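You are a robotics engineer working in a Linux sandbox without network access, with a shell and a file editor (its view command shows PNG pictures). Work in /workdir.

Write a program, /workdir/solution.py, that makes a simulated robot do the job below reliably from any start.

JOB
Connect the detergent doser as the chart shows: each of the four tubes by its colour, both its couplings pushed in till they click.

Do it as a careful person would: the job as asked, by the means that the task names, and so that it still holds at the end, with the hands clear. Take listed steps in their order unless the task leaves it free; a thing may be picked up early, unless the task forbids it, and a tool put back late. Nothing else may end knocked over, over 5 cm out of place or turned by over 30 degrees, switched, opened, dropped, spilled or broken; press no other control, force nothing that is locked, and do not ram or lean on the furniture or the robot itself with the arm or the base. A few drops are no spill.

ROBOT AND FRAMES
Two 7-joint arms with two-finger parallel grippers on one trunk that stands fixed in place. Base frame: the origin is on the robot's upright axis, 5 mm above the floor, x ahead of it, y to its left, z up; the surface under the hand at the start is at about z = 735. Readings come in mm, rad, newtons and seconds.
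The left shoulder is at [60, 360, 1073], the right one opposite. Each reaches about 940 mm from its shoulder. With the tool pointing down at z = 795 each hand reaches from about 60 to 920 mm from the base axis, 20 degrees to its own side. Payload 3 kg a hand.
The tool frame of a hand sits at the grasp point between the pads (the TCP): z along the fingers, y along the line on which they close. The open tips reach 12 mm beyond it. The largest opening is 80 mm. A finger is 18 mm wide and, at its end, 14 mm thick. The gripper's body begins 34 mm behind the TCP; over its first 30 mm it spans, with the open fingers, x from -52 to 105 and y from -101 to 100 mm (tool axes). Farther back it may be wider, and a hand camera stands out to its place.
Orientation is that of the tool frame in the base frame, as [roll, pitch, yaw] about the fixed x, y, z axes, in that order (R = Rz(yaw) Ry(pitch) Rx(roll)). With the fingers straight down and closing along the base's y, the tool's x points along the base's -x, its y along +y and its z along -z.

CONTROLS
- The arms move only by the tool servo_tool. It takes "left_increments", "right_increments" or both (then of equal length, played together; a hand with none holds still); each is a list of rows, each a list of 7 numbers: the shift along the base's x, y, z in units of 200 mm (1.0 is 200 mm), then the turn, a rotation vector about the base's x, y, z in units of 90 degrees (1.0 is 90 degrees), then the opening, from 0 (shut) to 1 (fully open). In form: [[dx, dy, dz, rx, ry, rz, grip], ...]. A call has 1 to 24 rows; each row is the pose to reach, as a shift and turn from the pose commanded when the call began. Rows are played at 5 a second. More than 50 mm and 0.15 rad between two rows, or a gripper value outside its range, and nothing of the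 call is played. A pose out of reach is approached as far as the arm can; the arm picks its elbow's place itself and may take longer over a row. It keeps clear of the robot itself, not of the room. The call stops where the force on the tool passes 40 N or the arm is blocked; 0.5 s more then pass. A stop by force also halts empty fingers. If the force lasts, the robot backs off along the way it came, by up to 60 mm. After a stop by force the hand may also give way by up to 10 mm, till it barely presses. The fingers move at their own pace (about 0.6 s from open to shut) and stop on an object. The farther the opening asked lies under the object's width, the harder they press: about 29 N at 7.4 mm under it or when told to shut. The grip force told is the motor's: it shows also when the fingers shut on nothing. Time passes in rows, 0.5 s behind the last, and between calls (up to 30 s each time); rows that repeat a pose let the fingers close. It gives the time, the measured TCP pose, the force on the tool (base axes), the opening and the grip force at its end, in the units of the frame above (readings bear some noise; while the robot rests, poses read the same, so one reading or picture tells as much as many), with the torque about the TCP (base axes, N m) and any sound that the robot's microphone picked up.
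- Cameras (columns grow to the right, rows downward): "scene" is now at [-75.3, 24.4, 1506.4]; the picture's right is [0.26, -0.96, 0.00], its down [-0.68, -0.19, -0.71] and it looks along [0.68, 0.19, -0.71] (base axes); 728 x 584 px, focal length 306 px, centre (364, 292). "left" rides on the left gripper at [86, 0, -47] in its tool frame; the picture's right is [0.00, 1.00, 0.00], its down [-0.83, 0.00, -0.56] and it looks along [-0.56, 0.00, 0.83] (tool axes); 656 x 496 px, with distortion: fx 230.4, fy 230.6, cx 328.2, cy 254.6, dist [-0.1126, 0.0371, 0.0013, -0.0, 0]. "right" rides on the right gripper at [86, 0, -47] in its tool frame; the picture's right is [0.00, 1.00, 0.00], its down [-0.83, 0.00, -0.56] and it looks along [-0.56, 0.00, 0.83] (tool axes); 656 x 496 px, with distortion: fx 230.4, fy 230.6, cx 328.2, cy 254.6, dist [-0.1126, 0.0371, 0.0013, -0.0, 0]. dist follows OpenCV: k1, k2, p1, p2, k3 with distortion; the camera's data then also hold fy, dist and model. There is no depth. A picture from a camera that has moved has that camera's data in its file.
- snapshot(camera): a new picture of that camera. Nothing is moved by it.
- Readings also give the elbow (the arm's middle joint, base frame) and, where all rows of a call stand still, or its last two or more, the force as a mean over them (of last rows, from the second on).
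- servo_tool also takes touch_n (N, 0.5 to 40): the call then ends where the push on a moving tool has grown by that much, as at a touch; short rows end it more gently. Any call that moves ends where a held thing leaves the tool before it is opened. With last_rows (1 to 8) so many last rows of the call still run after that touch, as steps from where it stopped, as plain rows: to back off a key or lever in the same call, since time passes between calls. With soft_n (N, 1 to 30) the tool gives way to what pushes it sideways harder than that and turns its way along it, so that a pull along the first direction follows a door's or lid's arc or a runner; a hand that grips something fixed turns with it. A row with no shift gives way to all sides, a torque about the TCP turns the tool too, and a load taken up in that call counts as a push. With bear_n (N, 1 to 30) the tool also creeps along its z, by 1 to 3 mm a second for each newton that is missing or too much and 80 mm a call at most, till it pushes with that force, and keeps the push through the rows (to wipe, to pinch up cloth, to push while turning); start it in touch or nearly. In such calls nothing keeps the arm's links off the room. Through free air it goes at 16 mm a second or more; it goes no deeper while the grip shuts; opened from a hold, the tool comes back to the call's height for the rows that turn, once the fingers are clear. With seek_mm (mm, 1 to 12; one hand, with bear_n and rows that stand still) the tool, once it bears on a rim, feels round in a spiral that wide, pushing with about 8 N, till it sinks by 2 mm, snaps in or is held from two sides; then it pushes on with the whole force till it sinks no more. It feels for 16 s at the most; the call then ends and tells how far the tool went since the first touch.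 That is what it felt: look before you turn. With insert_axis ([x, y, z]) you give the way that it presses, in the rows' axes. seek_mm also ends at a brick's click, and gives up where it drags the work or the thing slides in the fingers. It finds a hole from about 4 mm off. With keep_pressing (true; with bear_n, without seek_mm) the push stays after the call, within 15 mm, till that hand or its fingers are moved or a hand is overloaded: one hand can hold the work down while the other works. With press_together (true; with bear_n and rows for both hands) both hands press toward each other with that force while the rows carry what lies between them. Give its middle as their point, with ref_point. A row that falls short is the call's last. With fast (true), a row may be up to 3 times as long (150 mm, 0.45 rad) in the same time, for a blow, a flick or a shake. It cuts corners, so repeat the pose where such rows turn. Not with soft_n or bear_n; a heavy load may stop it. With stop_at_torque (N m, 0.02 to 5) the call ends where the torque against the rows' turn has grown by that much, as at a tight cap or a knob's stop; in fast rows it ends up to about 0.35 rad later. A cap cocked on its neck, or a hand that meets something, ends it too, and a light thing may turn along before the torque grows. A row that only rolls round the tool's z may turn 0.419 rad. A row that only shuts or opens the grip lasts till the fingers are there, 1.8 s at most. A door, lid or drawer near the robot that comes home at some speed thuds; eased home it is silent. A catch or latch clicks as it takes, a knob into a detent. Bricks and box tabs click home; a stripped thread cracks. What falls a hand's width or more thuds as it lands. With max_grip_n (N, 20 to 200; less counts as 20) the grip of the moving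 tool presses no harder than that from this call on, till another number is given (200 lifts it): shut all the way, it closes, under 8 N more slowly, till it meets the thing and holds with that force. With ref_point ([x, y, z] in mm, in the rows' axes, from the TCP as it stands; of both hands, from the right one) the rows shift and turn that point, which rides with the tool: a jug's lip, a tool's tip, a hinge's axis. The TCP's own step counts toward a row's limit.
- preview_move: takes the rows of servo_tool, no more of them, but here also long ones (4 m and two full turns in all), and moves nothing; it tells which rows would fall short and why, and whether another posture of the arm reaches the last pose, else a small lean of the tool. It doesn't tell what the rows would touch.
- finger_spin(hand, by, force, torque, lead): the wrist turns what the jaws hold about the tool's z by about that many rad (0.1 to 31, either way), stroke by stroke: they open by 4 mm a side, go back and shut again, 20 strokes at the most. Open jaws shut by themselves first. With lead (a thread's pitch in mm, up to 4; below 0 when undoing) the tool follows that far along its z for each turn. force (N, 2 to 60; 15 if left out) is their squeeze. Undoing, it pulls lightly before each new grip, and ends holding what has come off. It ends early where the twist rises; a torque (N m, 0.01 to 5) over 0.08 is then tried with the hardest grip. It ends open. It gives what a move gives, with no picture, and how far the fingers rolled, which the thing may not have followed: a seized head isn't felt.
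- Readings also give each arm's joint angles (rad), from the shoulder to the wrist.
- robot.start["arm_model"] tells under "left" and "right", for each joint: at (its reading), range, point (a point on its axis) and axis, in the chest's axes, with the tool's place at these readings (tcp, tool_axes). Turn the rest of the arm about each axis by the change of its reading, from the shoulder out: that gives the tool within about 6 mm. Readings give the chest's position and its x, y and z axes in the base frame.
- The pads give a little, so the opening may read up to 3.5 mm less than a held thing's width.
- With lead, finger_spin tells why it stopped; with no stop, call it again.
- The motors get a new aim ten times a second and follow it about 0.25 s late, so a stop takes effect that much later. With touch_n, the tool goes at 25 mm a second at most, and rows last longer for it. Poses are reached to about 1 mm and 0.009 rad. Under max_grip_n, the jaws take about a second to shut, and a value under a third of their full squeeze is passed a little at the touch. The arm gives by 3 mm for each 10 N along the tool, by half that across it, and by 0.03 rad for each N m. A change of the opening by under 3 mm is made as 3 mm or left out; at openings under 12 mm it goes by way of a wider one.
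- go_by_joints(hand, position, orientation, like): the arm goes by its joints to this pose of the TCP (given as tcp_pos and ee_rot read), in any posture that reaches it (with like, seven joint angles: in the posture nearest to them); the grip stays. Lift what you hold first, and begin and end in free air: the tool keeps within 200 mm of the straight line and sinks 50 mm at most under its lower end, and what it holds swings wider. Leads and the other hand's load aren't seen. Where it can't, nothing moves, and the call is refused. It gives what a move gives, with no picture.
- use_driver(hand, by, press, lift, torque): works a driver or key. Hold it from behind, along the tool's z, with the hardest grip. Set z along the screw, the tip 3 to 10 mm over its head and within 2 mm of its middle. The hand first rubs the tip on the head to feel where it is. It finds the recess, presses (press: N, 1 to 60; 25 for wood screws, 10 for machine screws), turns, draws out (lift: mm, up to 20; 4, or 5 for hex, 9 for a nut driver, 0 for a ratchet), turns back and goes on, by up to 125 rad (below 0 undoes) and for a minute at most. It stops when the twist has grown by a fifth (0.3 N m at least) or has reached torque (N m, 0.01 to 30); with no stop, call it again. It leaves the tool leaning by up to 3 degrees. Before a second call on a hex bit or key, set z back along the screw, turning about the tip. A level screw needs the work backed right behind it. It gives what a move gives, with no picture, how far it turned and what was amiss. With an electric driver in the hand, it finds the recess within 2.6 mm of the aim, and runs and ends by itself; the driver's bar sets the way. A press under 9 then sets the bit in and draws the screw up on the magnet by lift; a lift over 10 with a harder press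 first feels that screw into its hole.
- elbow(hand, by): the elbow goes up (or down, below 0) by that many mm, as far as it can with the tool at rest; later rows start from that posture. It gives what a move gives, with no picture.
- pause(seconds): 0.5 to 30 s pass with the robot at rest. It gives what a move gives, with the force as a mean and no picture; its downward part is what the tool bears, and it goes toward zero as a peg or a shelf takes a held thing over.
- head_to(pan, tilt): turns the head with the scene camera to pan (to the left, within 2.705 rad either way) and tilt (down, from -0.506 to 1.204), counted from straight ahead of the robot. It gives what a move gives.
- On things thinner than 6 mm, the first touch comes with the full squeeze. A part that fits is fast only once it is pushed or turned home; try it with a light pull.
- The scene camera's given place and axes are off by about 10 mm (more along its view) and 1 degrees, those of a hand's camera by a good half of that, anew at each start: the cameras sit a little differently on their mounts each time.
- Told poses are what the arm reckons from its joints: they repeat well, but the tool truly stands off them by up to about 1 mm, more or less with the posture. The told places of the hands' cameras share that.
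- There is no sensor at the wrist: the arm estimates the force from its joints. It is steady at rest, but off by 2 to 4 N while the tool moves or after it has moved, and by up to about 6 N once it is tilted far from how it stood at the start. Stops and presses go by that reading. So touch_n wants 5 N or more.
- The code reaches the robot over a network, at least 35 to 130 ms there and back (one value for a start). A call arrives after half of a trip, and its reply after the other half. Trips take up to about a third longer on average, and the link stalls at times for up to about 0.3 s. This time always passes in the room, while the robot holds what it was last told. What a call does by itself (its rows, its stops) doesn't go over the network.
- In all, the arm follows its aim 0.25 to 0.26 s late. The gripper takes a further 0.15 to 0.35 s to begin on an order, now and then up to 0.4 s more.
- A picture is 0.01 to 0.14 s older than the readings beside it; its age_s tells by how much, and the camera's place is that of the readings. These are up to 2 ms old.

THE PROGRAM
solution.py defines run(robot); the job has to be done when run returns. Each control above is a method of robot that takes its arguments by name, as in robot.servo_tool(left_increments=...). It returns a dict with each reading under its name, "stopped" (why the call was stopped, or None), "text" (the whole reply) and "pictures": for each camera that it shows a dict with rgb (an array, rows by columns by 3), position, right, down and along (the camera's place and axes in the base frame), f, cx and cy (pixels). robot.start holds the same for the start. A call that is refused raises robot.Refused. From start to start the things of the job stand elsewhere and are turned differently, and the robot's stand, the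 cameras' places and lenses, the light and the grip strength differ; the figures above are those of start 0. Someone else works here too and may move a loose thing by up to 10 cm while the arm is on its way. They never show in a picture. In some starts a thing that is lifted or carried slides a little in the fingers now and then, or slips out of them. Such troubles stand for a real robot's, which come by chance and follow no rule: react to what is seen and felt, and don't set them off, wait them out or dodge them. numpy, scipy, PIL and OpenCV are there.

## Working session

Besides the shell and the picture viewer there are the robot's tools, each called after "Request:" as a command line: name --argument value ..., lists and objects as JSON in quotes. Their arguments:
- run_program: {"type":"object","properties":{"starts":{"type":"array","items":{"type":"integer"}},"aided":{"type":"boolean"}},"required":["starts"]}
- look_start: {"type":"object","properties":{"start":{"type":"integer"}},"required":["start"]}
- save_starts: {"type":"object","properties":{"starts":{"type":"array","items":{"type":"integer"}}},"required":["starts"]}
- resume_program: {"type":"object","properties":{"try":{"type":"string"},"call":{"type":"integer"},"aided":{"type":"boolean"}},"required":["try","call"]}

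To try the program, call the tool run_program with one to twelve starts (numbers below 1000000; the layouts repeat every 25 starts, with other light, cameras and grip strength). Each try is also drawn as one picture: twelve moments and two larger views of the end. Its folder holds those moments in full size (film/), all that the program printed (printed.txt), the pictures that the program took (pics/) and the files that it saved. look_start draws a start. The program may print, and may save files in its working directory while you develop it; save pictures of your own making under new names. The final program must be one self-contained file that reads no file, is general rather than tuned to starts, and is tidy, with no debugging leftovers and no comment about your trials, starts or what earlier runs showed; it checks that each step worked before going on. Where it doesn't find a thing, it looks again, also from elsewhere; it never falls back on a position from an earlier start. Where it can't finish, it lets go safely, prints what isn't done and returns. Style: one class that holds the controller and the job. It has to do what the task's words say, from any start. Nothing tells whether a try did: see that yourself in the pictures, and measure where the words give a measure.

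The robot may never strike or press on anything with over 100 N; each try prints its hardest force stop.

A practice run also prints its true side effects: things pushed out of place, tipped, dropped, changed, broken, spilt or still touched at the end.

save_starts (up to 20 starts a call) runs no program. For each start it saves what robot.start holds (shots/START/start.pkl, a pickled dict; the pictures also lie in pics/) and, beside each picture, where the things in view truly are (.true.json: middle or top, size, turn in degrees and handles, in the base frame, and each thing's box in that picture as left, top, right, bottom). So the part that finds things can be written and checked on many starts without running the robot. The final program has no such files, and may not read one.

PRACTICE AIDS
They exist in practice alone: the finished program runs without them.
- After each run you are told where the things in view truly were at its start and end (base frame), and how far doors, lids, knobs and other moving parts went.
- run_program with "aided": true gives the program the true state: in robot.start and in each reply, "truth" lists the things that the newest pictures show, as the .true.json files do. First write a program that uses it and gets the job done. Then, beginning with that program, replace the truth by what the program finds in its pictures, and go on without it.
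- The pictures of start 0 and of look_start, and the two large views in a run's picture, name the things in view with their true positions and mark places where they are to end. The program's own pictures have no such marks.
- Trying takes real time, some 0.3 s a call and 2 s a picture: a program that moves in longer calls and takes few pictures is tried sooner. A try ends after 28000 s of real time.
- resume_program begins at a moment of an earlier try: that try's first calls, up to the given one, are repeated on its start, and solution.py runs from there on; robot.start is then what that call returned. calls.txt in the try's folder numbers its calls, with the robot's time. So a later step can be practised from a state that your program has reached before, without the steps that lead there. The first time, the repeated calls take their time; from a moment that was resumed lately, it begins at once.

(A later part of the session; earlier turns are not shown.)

View /workdir/pics/z1.png

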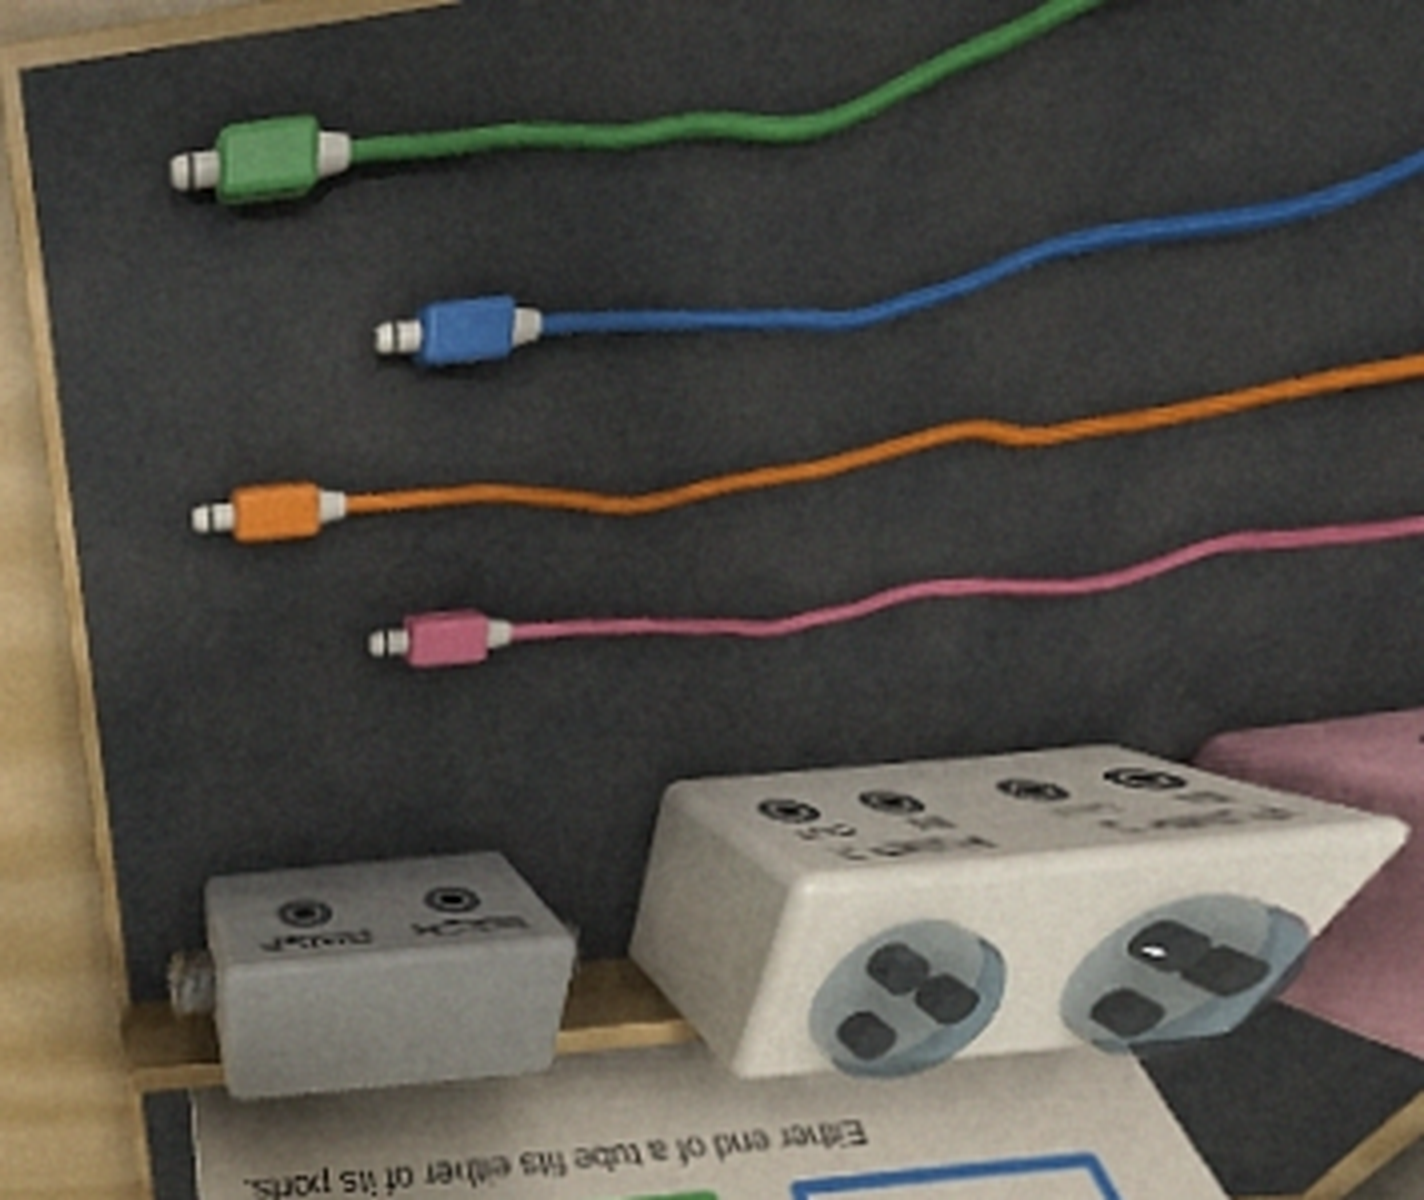

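View /workdir/pics/z2.png

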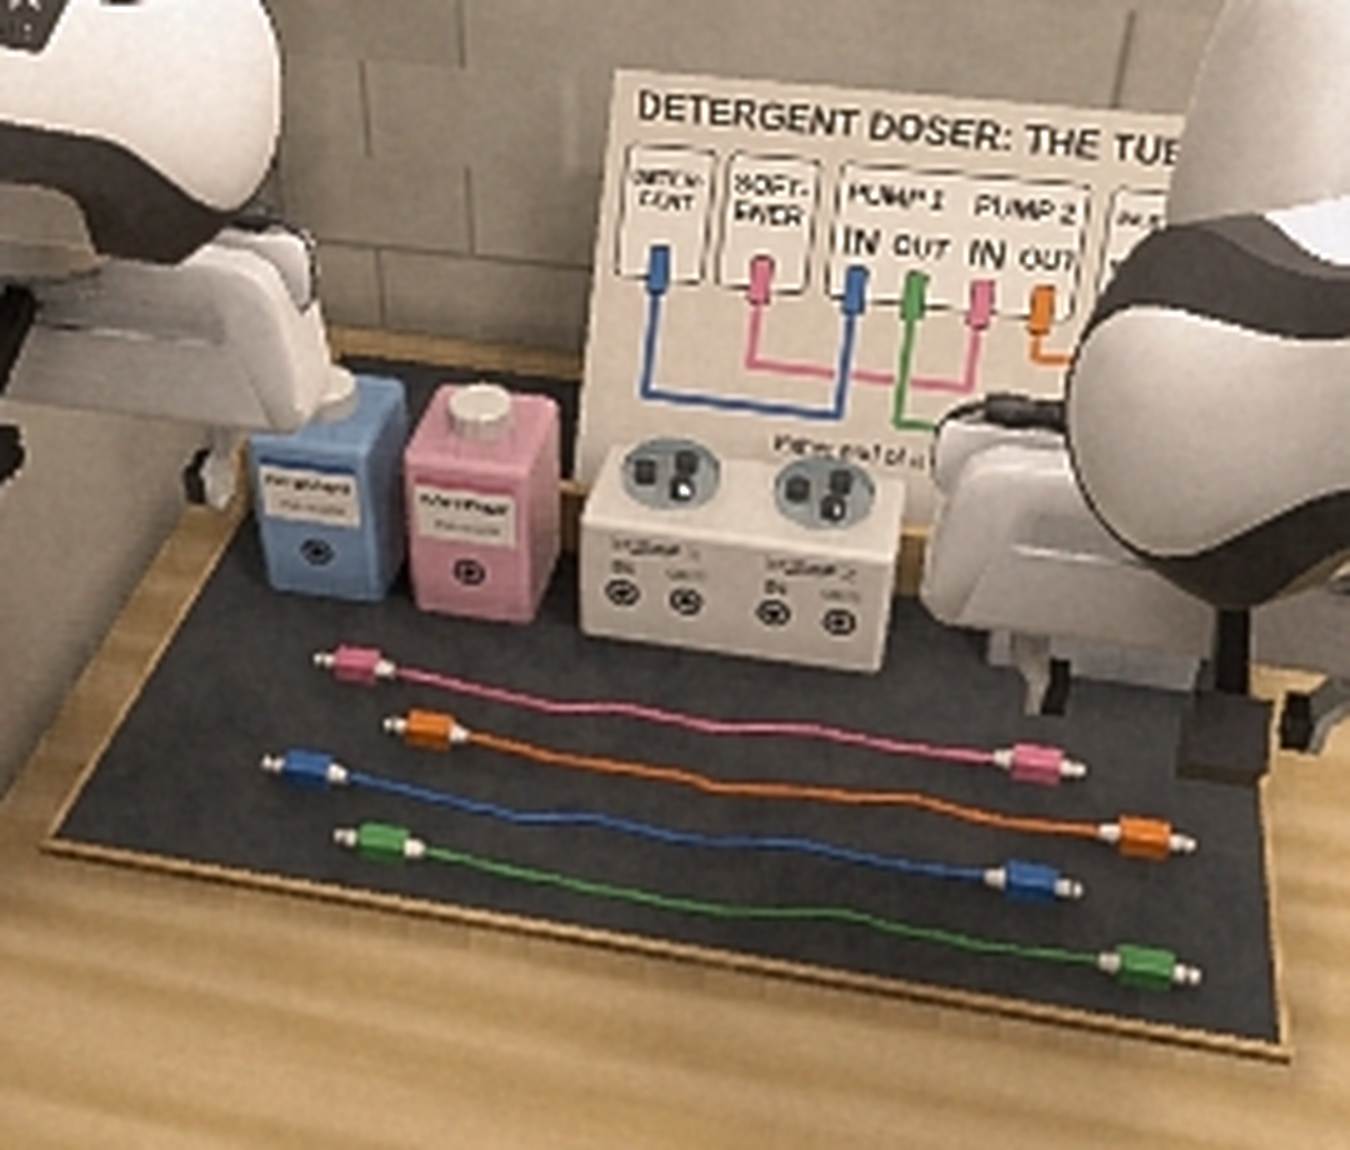

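View /workdir/pics/m_left.png

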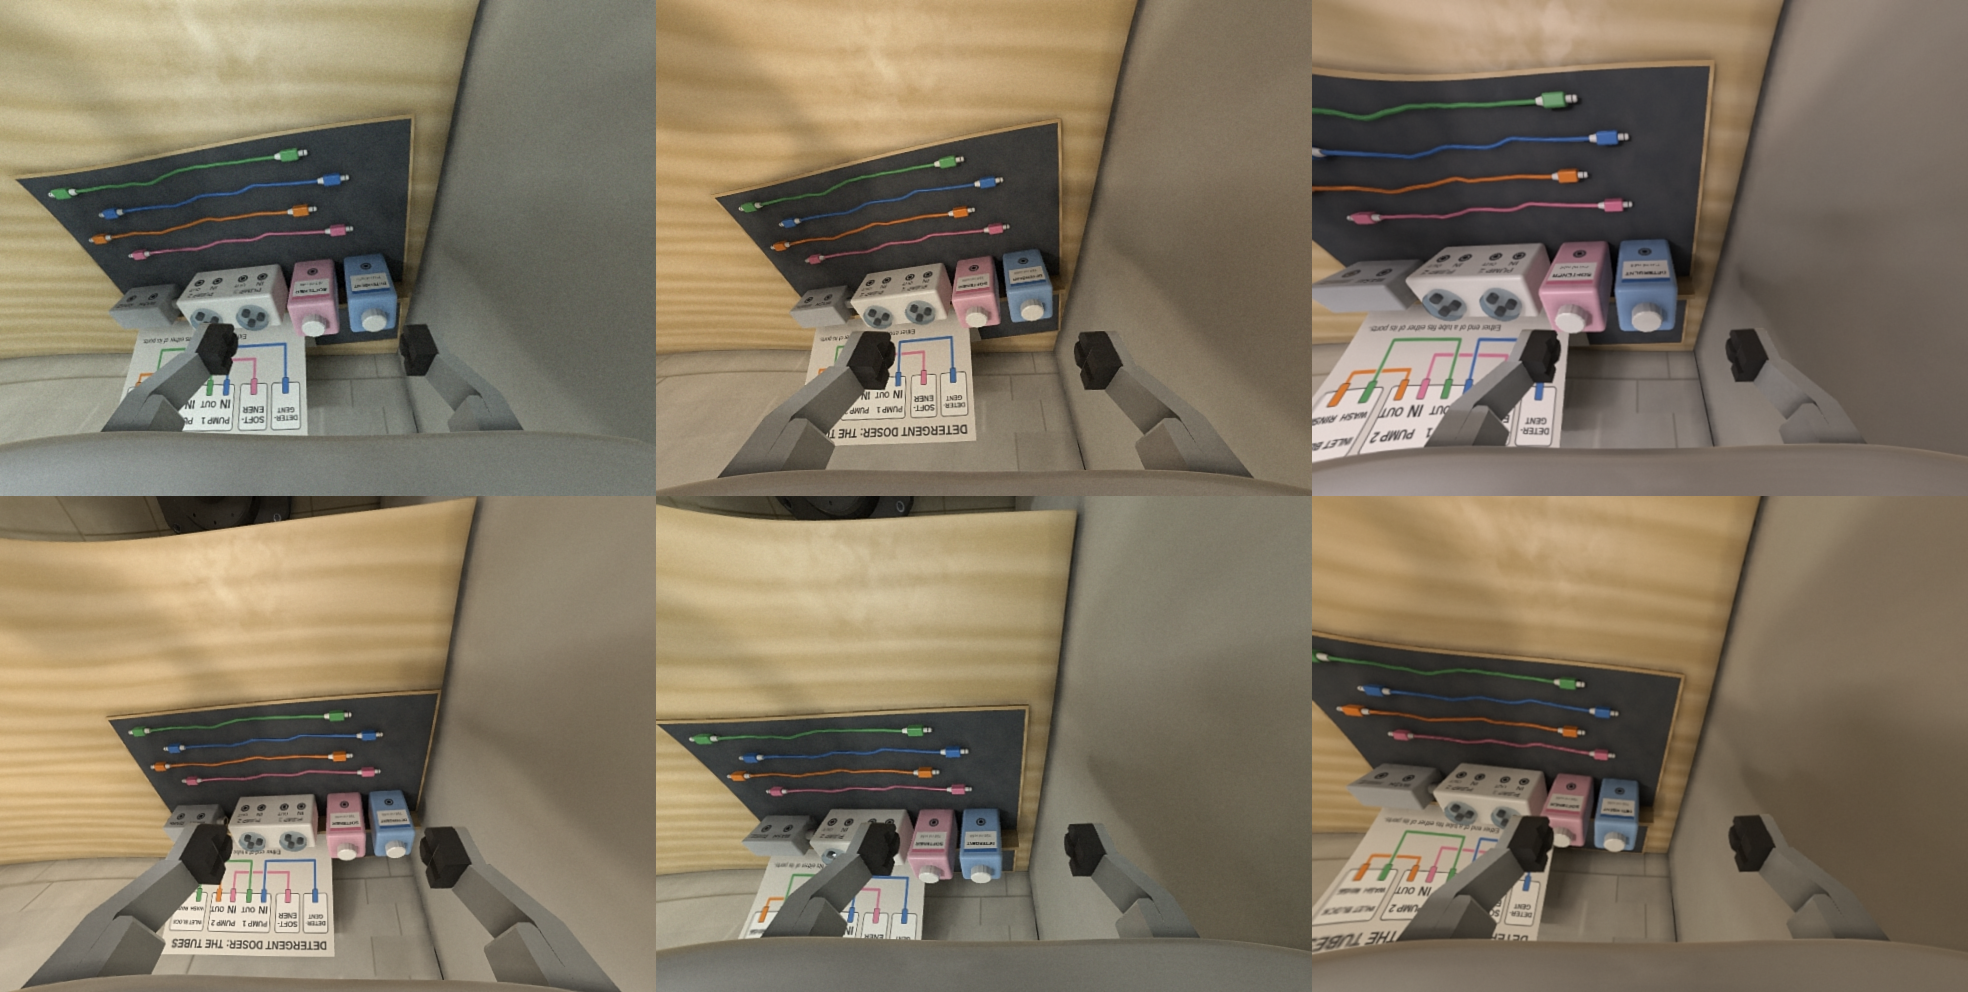

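```bash
cd /workdir; cat > dev/base.py <<'E'
import pickle, time
import numpy as np
from scipy.spatial.transform import Rotation as Ro
np.set_printoptions(suppress=True, precision=2, linewidth=160)

def tool_rot(yaw, tilt):
    down = np.diag([-1.0, 1.0, -1.0])
    return Ro.from_euler('z', yaw, degrees=True).as_matrix() @ Ro.from_euler('y', -tilt, degrees=True).as_matrix() @ down

class B:
    def __init__(s, robot):
        s.r = robot; s.last = robot.start; s.n = 0
        s.grip = {h: min(1.0, s.last[h+'_finger_gap']/80) for h in ('left', 'right')}
    def pose(s, h):
        return np.array(s.last[h+'_tcp_pos'], float), Ro.from_euler('xyz', s.last[h+'_ee_rot']).as_matrix()
    def move(s, h, p=None, R=None, grip=None, step=35, turn=0.12, hold=0, **kw):
        p0, R0 = s.pose(h)
        p = p0 if p is None else np.array(p, float); R = R0 if R is None else R
        if grip is not None: s.grip[h] = grip
        while True:
            p0, R0 = s.pose(h)
            d = p-p0; w = Ro.from_matrix(R@R0.T).as_rotvec()
            n = int(max(1, np.ceil(np.linalg.norm(d)/step), np.ceil(np.linalg.norm(w)/turn)))
            m = min(n, 24-hold)
            rows = [[*(d*k/n/200), *(w*k/n/(np.pi/2)), s.grip[h]] for k in range(1, m+1)]
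            if m == n: rows += [rows[-1]]*hold
            s.last = s.r.servo_tool(**{h+'_increments': [[float(x) for x in r] for r in rows]}, **kw)
            if m == n or s.last['stopped']: break
        p1, R1 = s.pose(h)
        print('move', h, p, 'err', p1-p, np.degrees(Ro.from_matrix(R1@R.T).as_rotvec()), 'F', s.last[h+'_force'], 'gap', s.last[h+'_finger_gap'], s.last[h+'_gripper_force'], 'stop', s.last['stopped'], 't', s.last['time_s'], 'q', np.array(s.last[h+'_joint angles']))
        return s.last
    def snap(s, c, tag=''):
        r = s.r.snapshot(camera=c)
        d = dict(s.last); d.update(r)
        d['pictures'] = {c: dict(r['pictures'][c])}
        pickle.dump(d, open(f's{s.n:03d}_{c}{tag}.pkl', 'wb')); s.n += 1
        return r
E
cat dev/base.py > solution.py; cat >> solution.py <<'E'
def run(robot):
    b = B(robot)
    r = b.move('left', [480, 300, 1000], tool_rot(0, 0))
    print(r.keys()); print(r['text']); print(list(r['pictures'].keys()))
    b.move('right', [480, 20, 1060], tool_rot(90, 45))
    r = b.snap('right'); print(r.keys()); print(r['text'])
    b.move('right', [480, 100, 1080], tool_rot(90, 50)); b.snap('right')
    b.move('right', [480, 0, 1080], tool_rot(90, 50))
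    b.move('left', [480, 250, 1000], tool_rot(90, 0)); b.snap('right')
    b.snap('scene')
    b.move('right', [450, -250, 1080], tool_rot(0, 0))
    for p, y, t in [([560, 243, 950], 5, 10), ([600, 243, 880], 5, 30), ([600, 300, 880], -25, 25), ([600, 180, 880], 35, 25), ([640, 243, 840], 5, 35), ([600, 430, 860], 5, 35), ([620, 60, 860], 5, 35), ([520, 243, 1000], 5, 45)]:
        b.move('left', p, tool_rot(y, t)); b.snap('left')
    for p, y, t in [([468, 360, 850], 95, 0), ([468, 389, 800], 95, 0), ([468, 389, 800], 5, 0), ([468, 389, 810], 95, 30)]:
        b.move('left', p, tool_rot(y, t)); b.snap('left')
    for g in (0.5, 0.2, 0):
        b.move('left', grip=g); b.snap('left')
E
```

```text
(no output)
```

Request:
run_program --starts '[0]' --aided true

```text
start 0: the program ran to its end; ended at 50 s after 40 calls; force stops 0; side effects: none; picture: runs/002_start0/film.png
truly, at the start (base frame, mm): green tube middle [486.0, 177.0, 748.0]; green coupling middle [468.0, 389.0, 752.0], turned -92.0 degrees; green coupling middle [504.0, -35.0, 752.0], turned -126.0 degrees; blue tube middle [528.0, 241.0, 748.0]; blue coupling middle [510.0, 453.0, 752.0], turned -104.0 degrees; blue coupling middle [546.0, 29.0, 752.0], turned -101.0 degrees; orange tube middle [580.0, 185.0, 748.0]; orange coupling middle [562.0, 397.0, 752.0], turned -91.0 degrees; orange coupling middle [598.0, -27.0, 752.0], turned -111.0 degrees; pink tube middle [622.0, 249.0, 748.0]; pink coupling middle [604.0, 460.0, 752.0], turned -104.0 degrees; pink coupling middle [640.0, 37.0, 752.0], turned -101.0 degrees; detergent canister middle [706.0, 507.0, 815.0], turned -85.0 degrees; softener canister middle [715.0, 407.0, 815.0], turned -85.0 degrees; inlet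 block middle [760.0, 25.0, 783.0], turned -85.0 degrees; dosing pump middle [728.0, 243.0, 799.0], turned -85.0 degrees
truly, at the end (base frame, mm): green tube middle [486.0, 177.0, 748.0]; green coupling middle [468.0, 389.0, 752.0], turned -92.0 degrees; green coupling middle [504.0, -35.0, 752.0], turned -126.0 degrees; blue tube middle [528.0, 241.0, 748.0]; blue coupling middle [510.0, 453.0, 752.0], turned -104.0 degrees; blue coupling middle [546.0, 29.0, 752.0], turned -101.0 degrees; orange tube middle [580.0, 185.0, 748.0]; orange coupling middle [562.0, 397.0, 752.0], turned -91.0 degrees; orange coupling middle [598.0, -27.0, 752.0], turned -111.0 degrees; pink tube middle [622.0, 249.0, 748.0]; pink coupling middle [604.0, 460.0, 752.0], turned -104.0 degrees; pink coupling middle [640.0, 37.0, 752.0], turned -101.0 degrees; softener canister middle [715.0, 407.0, 815.0], turned -85.0 degrees; detergent canister middle [706.0, 507.0, 815.0], turned -85.0 degrees; doser work board middle [715.0, 257.0, 765.0], turned -85.0 degrees; dosing pump middle [728.0, 243.0, 799.0], turned -85.0 degrees
41 -0.25] F [1.0, 1.1, -1.8] gap 80.2 0.0 stop None t 18.6 q [-0.19  0.02  0.42  2.44 -0.12  0.52  0.41]
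move left [600. 243. 880.] err [ 0.9 -1.1  0.3] [ 0.01 -0.42  0.17] F [-1.3, -1.1, -0.4] gap 80.2 0.0 stop None t 20.1 q [ 0.12  0.29 -0.03  2.32 -1.48  0.09  1.64]
move left [600. 300. 880.] err [-0.7 -0.3  0.4] [0.1  0.42 0.06] F [0.5, 0.1, -0.9] gap 80.2 0.0 stop None t 21.8 q [-0.82  0.4   0.76  2.44 -0.81  0.06  0.22]
move left [600. 180. 880.] err [-0.8  0.8 -0.2] [ 0.04 -0.09 -0.03] F [-1.0, 1.0, -1.5] gap 80.2 0.0 stop None t 24.3 q [ 0.16  0.31  0.18  2.25 -0.95  0.51  1.77]
move left [640. 243. 840.] err [ 0.9 -0.2  0.4] [ 0.08 -0.12 -0.16] F [-0.7, -0.3, -0.7] gap 80.2 0.1 stop None t 26.0 q [ 0.06  0.48  0.04  2.1  -1.94  0.13  2.08]
move left [600. 430. 860.] err [ 1.2 -6.9 -0.6] [ 0.08 -0.06 -0.33] F [-0.2, -1.2, -1.5] gap 80.2 0.2 stop stopped in row 6 (left hand): the arm was blocked (forearm on something outside); the commanded pose is now the measured one t 29.0 q [-0.73  0.43  0.47  2.19 -2.36  0.05  2.08]
move left [620.  60. 860.] err [-0.3 -0.3 -0.9] [ 0.27 -0.1  -0.14] F [-0.8, -0.2, -2.2] gap 80.2 0.1 stop None t 31.9 q [-0.25  0.67  0.8   2.05 -1.69  0.68  1.85]
move left [ 520.  243. 1000.] err [-0.1 -0.3  1.4] [-0.28  0.17  0.33] F [-1.2, -2.2, -1.8] gap 80.2 0.0 stop None t 34.2 q [-0.52 -0.26  0.64  2.59 -1.81  0.02  2.06]
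move left [468. 360. 850.] err [ 0.   0.2 -0.6] [ 0.02 -0.21 -0.03] F [1.6, 0.0, 0.1] gap 80.2 0.1 stop None t 37.9 q [-0.4   0.07  0.38  2.7  -0.07  0.37  1.71]
move left [468. 389. 800.] err [0.6 0.3 0.4] [ 0.11  0.03 -0.2 ] F [0.2, -2.0, 1.2] gap 80.2 0.0 stop None t 39.0 q [-0.39  0.24  0.26  2.67 -0.26  0.24  1.77]
move left [468. 389. 800.] err [ 0.2 -0.4 -0.7] [ 0.11 -0.16 -0.27] F [-0.8, -0.6, -1.6] gap 80.2 0.1 stop None t 42.5 q [-0.73  0.29  0.54  2.65 -0.56  0.28  0.42]
move left [468. 389. 810.] err [-0.2  0.5  0.9] [-0.25 -0.2   0.39] F [-0.9, -0.2, -2.3] gap 80.2 0.0 stop None t 46.4 q [ 1.18  0.48 -1.03  2.62 -0.23  0.41  2.06]
move left [467.8 389.5 810.9] err [-0.3 -0.1 -0.6] [0.17 0.02 0.  ] F [-0.8, -0.5, -2.4] gap 39.9 0.0 stop None t 47.7 q [ 1.19  0.48 -1.03  2.62 -0.23  0.41  2.06]
move left [467.5 389.4 810.3] err [0. 0. 0.] [0. 0. 0.] F [-0.7, -0.4, -2.3] gap 16.0 0.1 stop None t 49.0 q [ 1.19  0.48 -1.03  2.62 -0.23  0.41  2.06]
move left [467.5 389.4 810.3] err [0. 0. 0.] [0. 0. 0.] F [-0.8, -0.8, -2.2] gap 0.0 22.4 stop None t 50.3 q [ 1.19  0.48 -1.03  2.62 -0.23  0.41  2.06]
```

```bash
cd /workdir; ls runs/002_start0 runs/002_start0/pics | head -80; head -c 5000 runs/002_start0/printed.txt; cat > dev/mont.py <<'E'
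import sys,pickle
from PIL import Image
out=sys.argv[1]; cols=int(sys.argv[2]); sc=float(sys.argv[3]); fs=sys.argv[4:]
ims=[]
for f in fs:
    if f.endswith('.pkl'):
        d=pickle.load(open(f,'rb')); c=list(d['pictures'])[0]; m=Image.fromarray(d['pictures'][c]['rgb'])
        if c!='scene': m=m.rotate(180)
    else: m=Image.open(f).convert('RGB')
    ims.append(m.resize((int(m.width*sc),int(m.height*sc)),Image.LANCZOS))
w=max(m.width for m in ims);h=max(m.height for m in ims)
o=Image.new('RGB',(w*cols,h*((len(ims)+cols-1)//cols)))
for i,m in enumerate(ims): o.paste(m,(i%cols*w,i//cols*h))
o.save(out)
E
python3 dev/mont.py pics/a.png 2 1.4 runs/002_start0/s00[0-3]*
```

```text
runs/002_start0:
calls.txt
film
film.png
pics
printed.txt
s000_right.pkl
s001_right.pkl
s002_right.pkl
s003_scene.pkl
s004_left.pkl
s005_left.pkl
s006_left.pkl
s007_left.pkl
s008_left.pkl
s009_left.pkl
s010_left.pkl
s011_left.pkl
s012_left.pkl
s013_left.pkl
s014_left.pkl
s015_left.pkl
s016_left.pkl
s017_left.pkl
s018_left.pkl
solution.py

runs/002_start0/pics:
000_left.json
000_left.png
000_right.json
000_right.png
000_scene.json
000_scene.png
004_right.json
004_right.png
006_right.json
006_right.png
010_right.json
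010_right.png
011_scene.json
011_scene.png
015_left.json
015_left.png
017_left.json
017_left.png
019_left.json
019_left.png
022_left.json
022_left.png
024_left.json
024_left.png
026_left.json
026_left.png
029_left.json
029_left.png
031_left.json
031_left.png
034_left.json
034_left.png
036_left.json
036_left.png
038_left.json
038_left.png
041_left.json
041_left.png
043_left.json
043_left.png
045_left.json
045_left.png
047_left.json
047_left.png
move left [ 480.  300. 1000.] err [ 0.1  0.2 -0.4] [0.21 0.11 0.02] F [-0.2, 0.7, -2.9] gap 80.2 0.0 stop None t 1.6 q [-0.1  -0.28  0.24  2.57  0.08  0.85  0.08]
dict_keys(['stopped', 'text', 'time_s', 'left_tcp_pos', 'left_ee_rot', 'left_force', 'left_wrist_torque', 'left_finger_gap', 'left_gripper_force', 'left_joint angles', 'left_elbow', 'right_tcp_pos', 'right_ee_rot', 'right_force', 'right_wrist_torque', 'right_finger_gap', 'right_gripper_force', 'right_joint angles', 'right_elbow', "left joints allow a turn about the tool's z of", 'chest position', 'chest axes', 'head pan, tilt', 'truth', 'pictures'])
time_s: 1.6
left_tcp_pos: [480.1, 300.2, 999.6]
left_ee_rot: [3.138, -0.002, 3.142]
left_force: [-0.2, 0.7, -2.9]
left_wrist_torque: [-0.13, -0.1, 0.02]
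left_finger_gap: 80.2
left_gripper_force: 0.0
left_joint angles: [-0.096, -0.279, 0.239, 2.566, 0.082, 0.852, 0.08]
left_elbow: [52.0, 340.1, 1399.0]
right_tcp_pos: [572.4, 13.9, 1107.2]
right_ee_rot: [3.141, 0.0, 3.14]
right_force: [-0.6, 0.0, -0.3]
right_wrist_torque: [-0.01, -0.14, -0.11]
right_finger_gap: 80.2
right_gripper_force: 0.1
right_joint angles: [0.553, 0.243, 0.086, 1.656, -0.021, 1.241, 0.646]
right_elbow: [188.9, -271.9, 1359.9]
left joints allow a turn about the tool's z of: [3.84, -2.094]
chest position: [-0.1, 0.1, 1073.0]
chest axes: [[1.0, 0.0, -0.0001], [0.0, 1.0, -0.0001], [0.0001, 0.0001, 1.0]]
head pan, tilt: [0.269, 0.785]
[]
move right [ 480.   20. 1060.] err [-0.3  0.5 -0.2] [-0.02 -0.27 -0.16] F [0.7, -0.9, -0.1] gap 80.2 0.1 stop None t 5.2 q [ 0.54 -0.07  0.1   2.31  1.11  0.69 -1.76]
dict_keys(['stopped', 'text', 'taken', 'truth', 'pictures'])
taken
move right [ 480.  100. 1080.] err [-0.1  0.2  0.3] [-0.21  0.28  0.44] F [-2.8, -1.8, -0.3] gap 80.2 0.1 stop None t 6.7 q [ 0.59  0.05  0.16  2.15  1.2   0.65 -1.73]
move right [ 480.    0. 1080.] err [ 0.6 -1.  -0.8] [ 0.42  0.06 -0.34] F [-1.5, 1.4, 0.9] gap 80.2 0.1 stop None t 8.0 q [ 0.5  -0.12  0.07  2.34  1.2   0.78 -1.85]
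move left [ 480.  250. 1000.] err [ 0.6 -0.4 -0.5] [0.29 0.02 0.27] F [1.1, 0.7, -0.7] gap 80.2 0.0 stop None t 11.4 q [-0.25 -0.27  0.51  2.53  0.17  0.86  1.71]
move right [ 450. -250. 1080.] err [ 0.3 -0.2  0.4] [-0.21 -0.11 -0.03] F [0.6, 0.7, 0.6] gap 80.2 0.1 stop None t 15.3 q [-0.12 -0.47  0.36  2.5   0.18  1.1   0.12]
move left [560. 243. 950.] err [-0.2  0.7 -0.2] [-0.24  0.41 -0.25] F [1.0, 1.1, -1.8] gap 80.2 0.0 stop None t 18.6 q [-0.19  0.02  0.42  2.44 -0.12  0.52  0.41]
move left [600. 243. 880.] err [ 0.9 -1.1  0.3] [ 0.01 -0.42  0.17] F [-1.3, -1.1, -0.4] gap 80.2 0.0 stop None t 20.1 q [ 0.12  0.29 -0.03  2.32 -1.48  0.09  1.64]
move left [600. 300. 880.] err [-0.7 -0.3  0.4] [0.1  0.42 0.06] F [0.5, 0.1, -0.9] gap 80.2 0.0 stop None t 21.8 q [-0.82  0.4   0.76  2.44 -0.81  0.06  0.22]
move left [600. 180. 880.] err [-0.8  0.8 -0.2] [ 0.04 -0.09 -0.03] F [-1.0, 1.0, -1.5] gap 80.2 0.0 stop None t 24.3 q [ 0.16  0.31  0.18  2.25 -0.95  0.51  1.77]
move left [640. 243. 840.] err [ 0.9 -0.2  0.4] [ 0.08 -0.12 -0.16] F [-0.7, -0.3, -0.7] gap 80.2 0.1 stop None t 26.0 q [ 0.06  0.48  0.04  2.1  -1.94  0.13  2.08]
move left [600. 430. 860.] err [ 1.2 -6.9 -0.6] [ 0.08 -0.06 -0.33] F [-0.2, -1.2, -1.5] gap 80.2 0.2 stop stopped in row 6 (left hand): the arm was blocked (forearm on something outside); the commanded pose is now the measured one t 29.0 q [-0.73  0.43  0.47  2.19 -2.36  0.05  2.08]
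move left [620.  60. 860.] err [-0.3 -0.3 -0.9] [ 0.27 -0.1  -0.14] F [-0.8, -0.2, -2.2] gap 80.2 0.1 stop None t 31.9 q [-0.25  0.67  0.8   2.05 -1.69  0.68  1.85]
move left [ 520.  243. 1000.] err [-0.1 -0.3  1.4] [-0.28  0.17  0.33] F [-1.2, -2.2, -1.8] gap 80.2 0.0 stop None t 34.2 q [-0.52 -0.26  0.64  2.59 -1.81  0.02  2.06]
move left [468. 360. 850.] err [ 0.   0.2 -0.6] [ 0.02 -0.21 -0.03] F [1.6, 0.0, 0.1] gap 80.2 0.1 stop None t 37.9 q [-0.4   0.07  0.38  2.7  -0.07  0.37  1.71]
move left [468. 389. 800.] err [0.6 0.3 0.4] [ 0.11  0.03 -0.2 ] F [0.2, -2.0, 1.2] gap 80.2 0.0 stop None t 39.0 q [-0.39  0.24  0.26  2.67 -0.26  0.24  1.77]
move left [468. 389. 800.] err [ 0.2 -0.4 -0.7] [ 0.11 -0.16 -0.27] F [-0.8, -0.6, -1.6] gap 80.2 0.1 stop None t 42.5 q [-0.73  0.29  0.54  2.65 -0.56  0.28  0.42]
move left [468. 389. 810.] err [-0.2  0.5  0.9] [-0.25 -0.2   0.39] F [-0.9, -0.2, -2.3] gap 80.2 0.0 stop None t 46.4 q [ 1.18  0.48 -1.03  2.62 -0.23  0.41  2.06]
move left [467.8 389.5 810.9] err [-0.3 -0.1 -0.6] [0.17 0.02 0.  ] F [-0.8, -0.5, -2.4] gap 39.9 0.0 stop None t 47.7 q [ 1.19  0.48 -1.03  2.62 -0.23  0.41  2.06]
move left [467.5 389.4 810.3] err [0. 0. 0.] [0. 0. 0.] F [-0.7, -0.4, -2.3] gap 16.0 0.1 stop None t 49.0 q [ 1.19  0.48 -1.03  2.62 -0.23  0.41  2.06]
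move left [467.5 389.4 810.3] err [0. 0. 0.] [0. 0. 0.] F [-0.8, -0.8, -2.2] gap 0.0 22.4 stop None t 50.3 q [ 1.19  0.48 -1.03  2.62 -0.23  0.41  2.06]
```

View /workdir/pics/a.png

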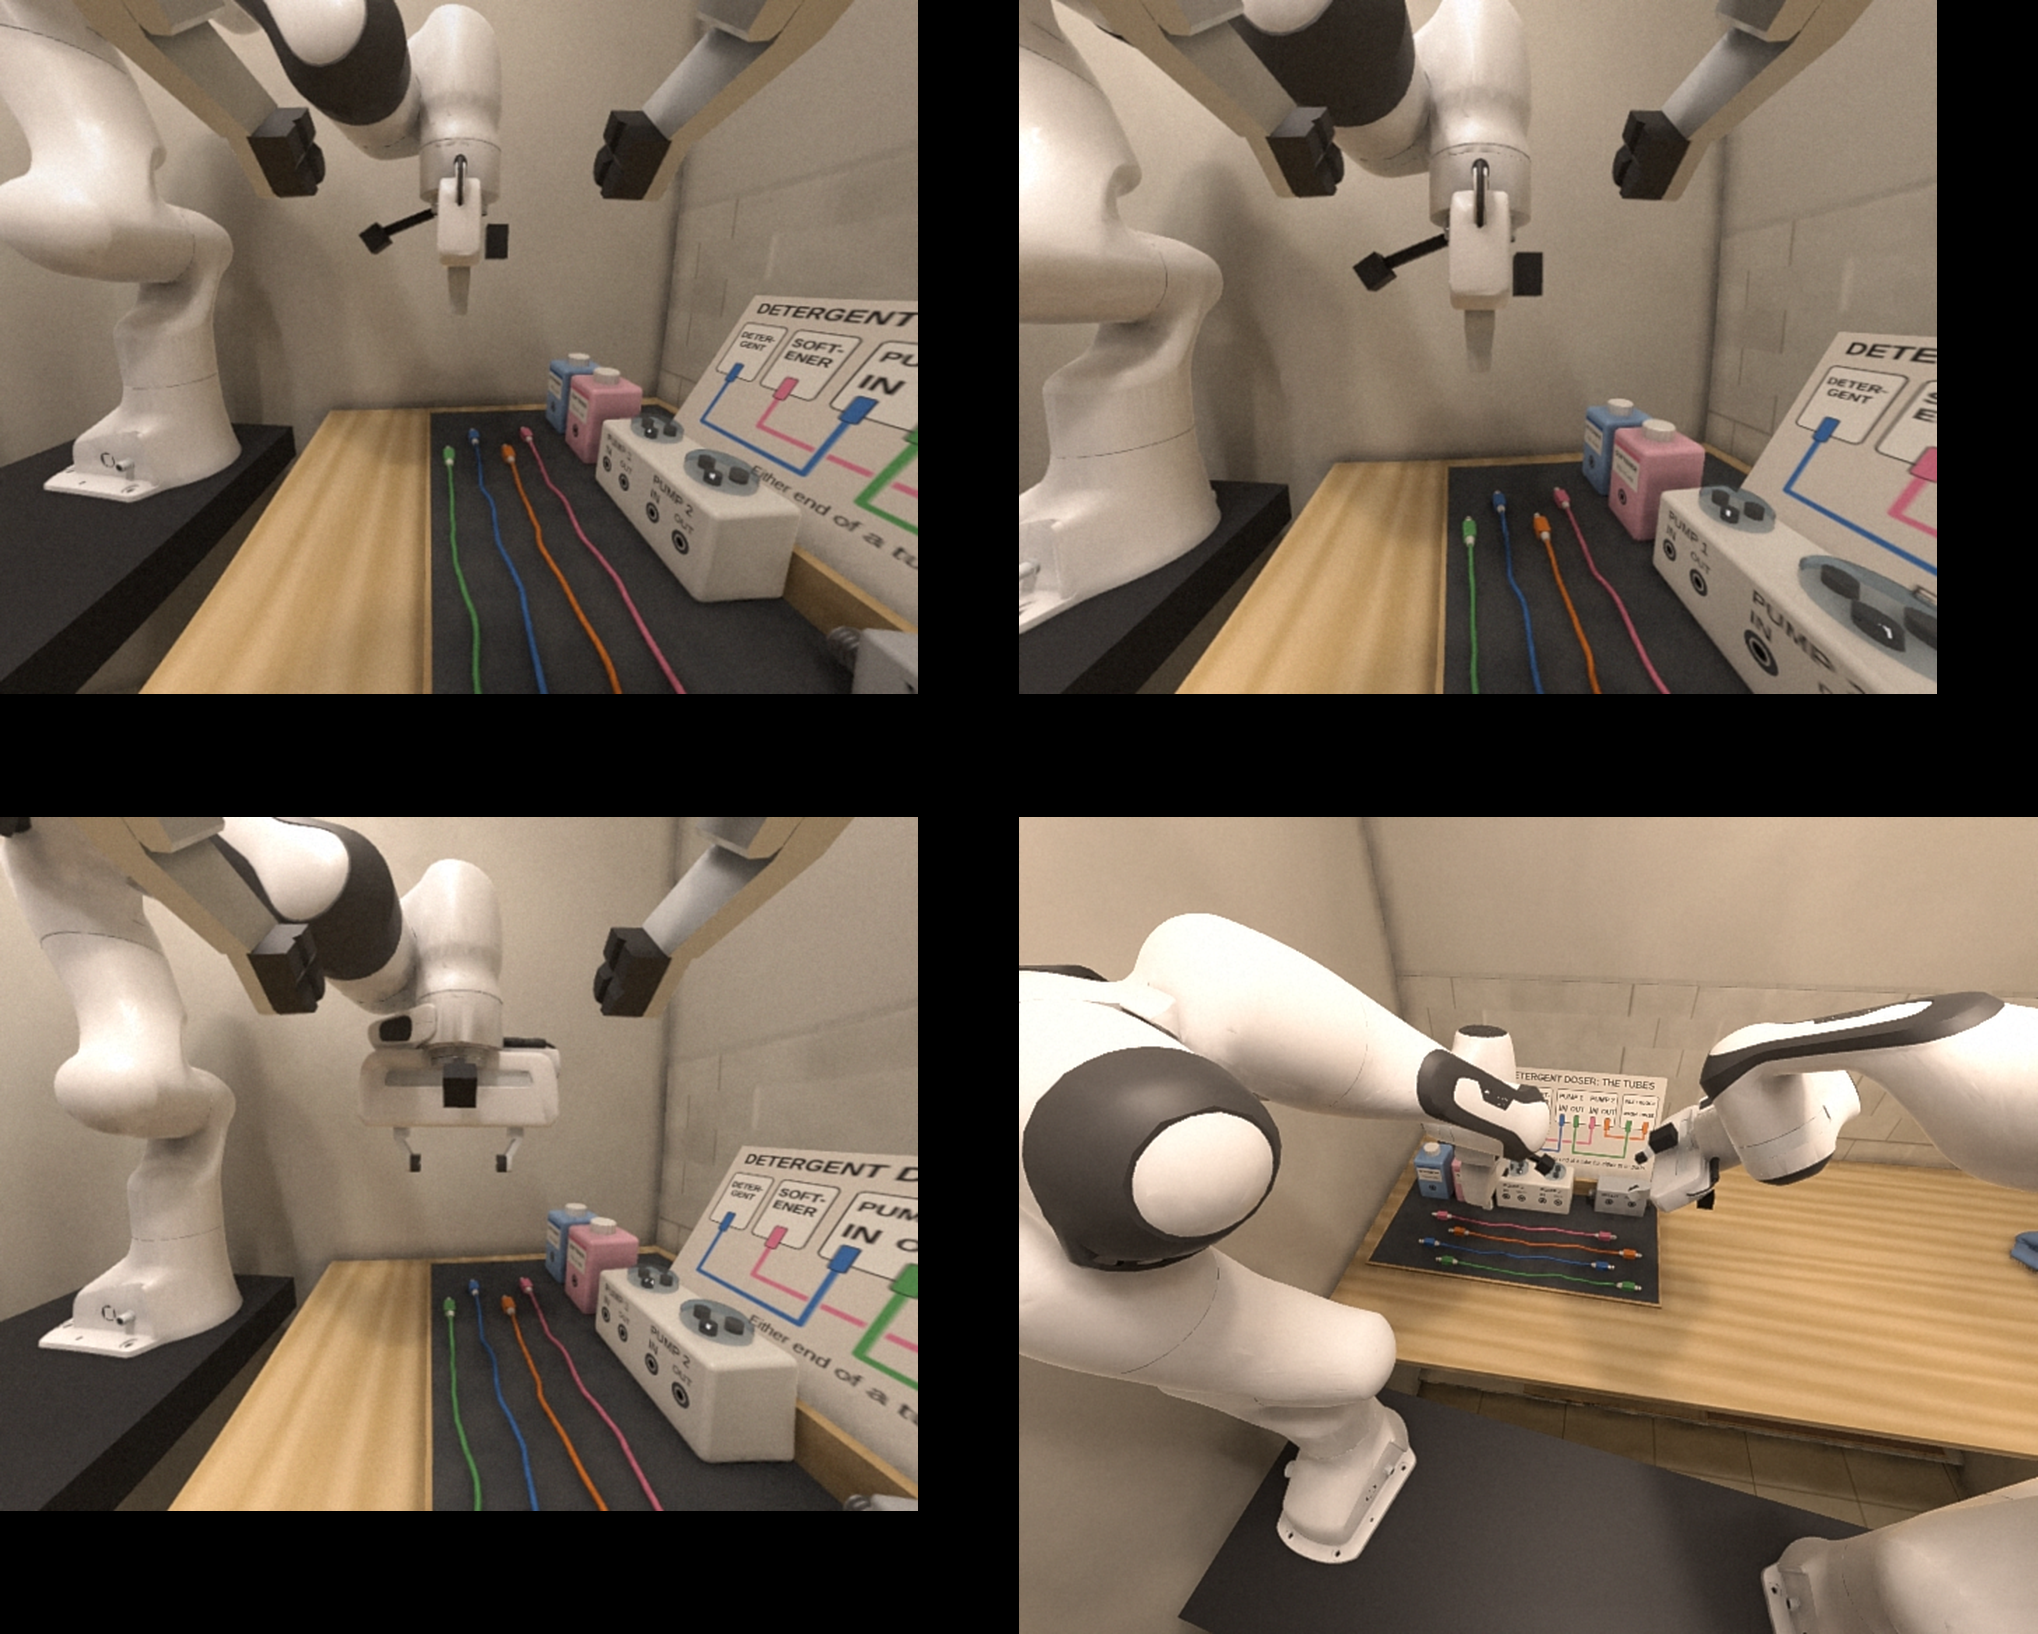

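View /workdir/runs/002_start0/film.png

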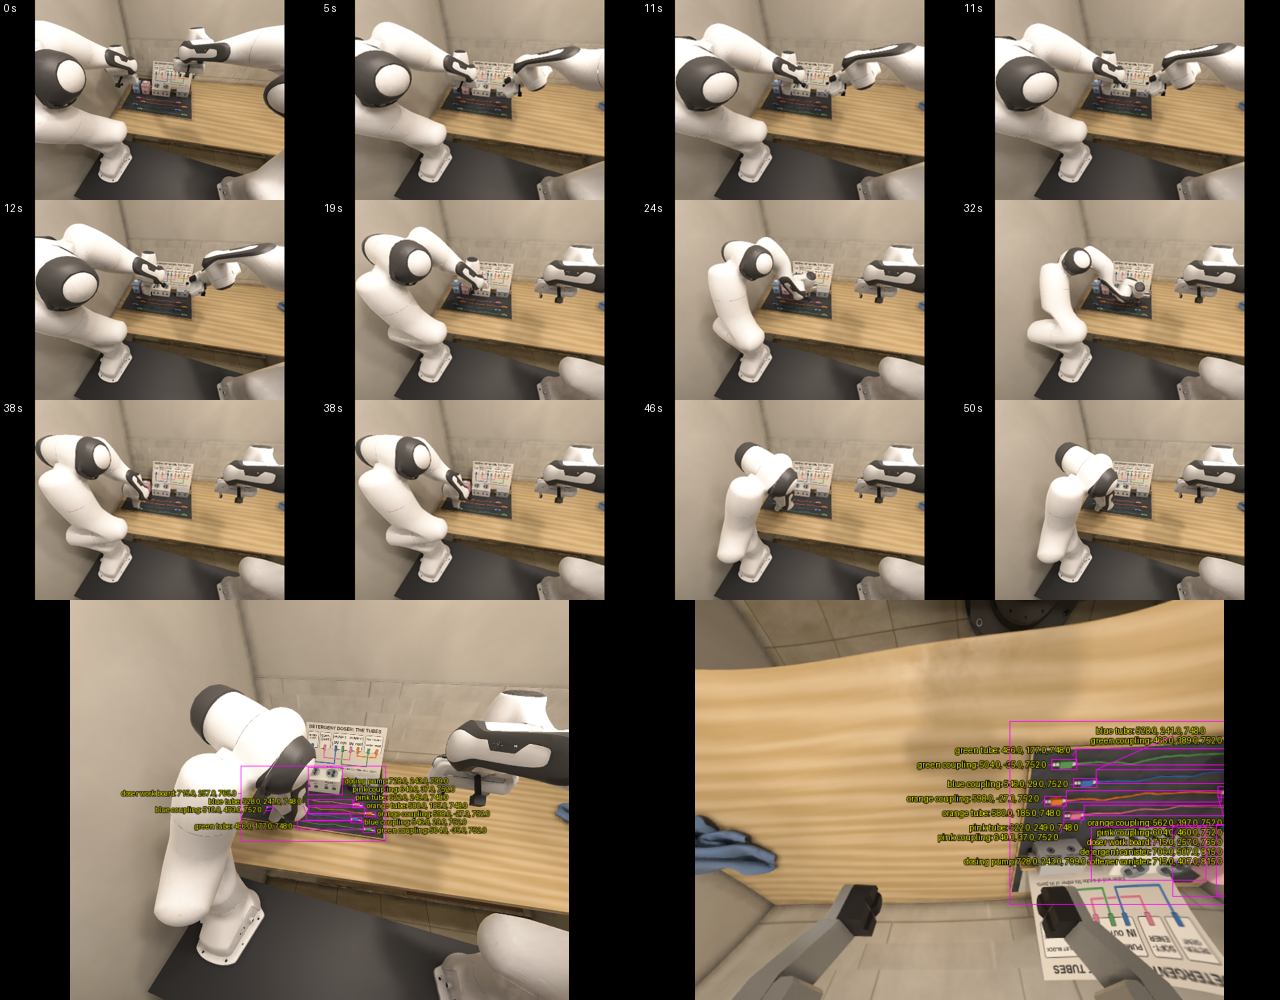

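```bash
cd /workdir; python3 dev/mont.py pics/a.png 3 1 runs/002_start0/s00[4-9]* runs/002_start0/s01[0-2]*;  python3 dev/mont.py pics/b.png 3 1 runs/002_start0/s01[3-8]*; python3 -c "
import pickle
d=pickle.load(open('runs/002_start0/s011_left.pkl','rb'))
for t in d['truth']: print(t)
" | grep -v -e coupling -e tube
```

```text
{'name': 'dosing pump', 'centre': [728.0, 243.0, 799.0], 'size': [190.0, 85.0, 109.0], 'yaw': -85.0, 'tilt': 0, 'foot_top_z': [744.0, 853.0]}
{'name': 'softener canister', 'centre': [715.0, 407.0, 815.0], 'size': [80.0, 85.0, 142.0], 'yaw': -85.0, 'tilt': 0, 'foot_top_z': [744.0, 886.0]}
{'name': 'doser work board', 'centre': [715.0, 257.0, 765.0], 'size': [680.0, 540.0, 59.0], 'yaw': -85.0, 'tilt': 0, 'foot_top_z': [735.0, 794.0]}
{'name': 'detergent canister', 'centre': [706.0, 507.0, 815.0], 'size': [80.0, 85.0, 142.0], 'yaw': -85.0, 'tilt': 0, 'foot_top_z': [744.0, 886.0]}
```

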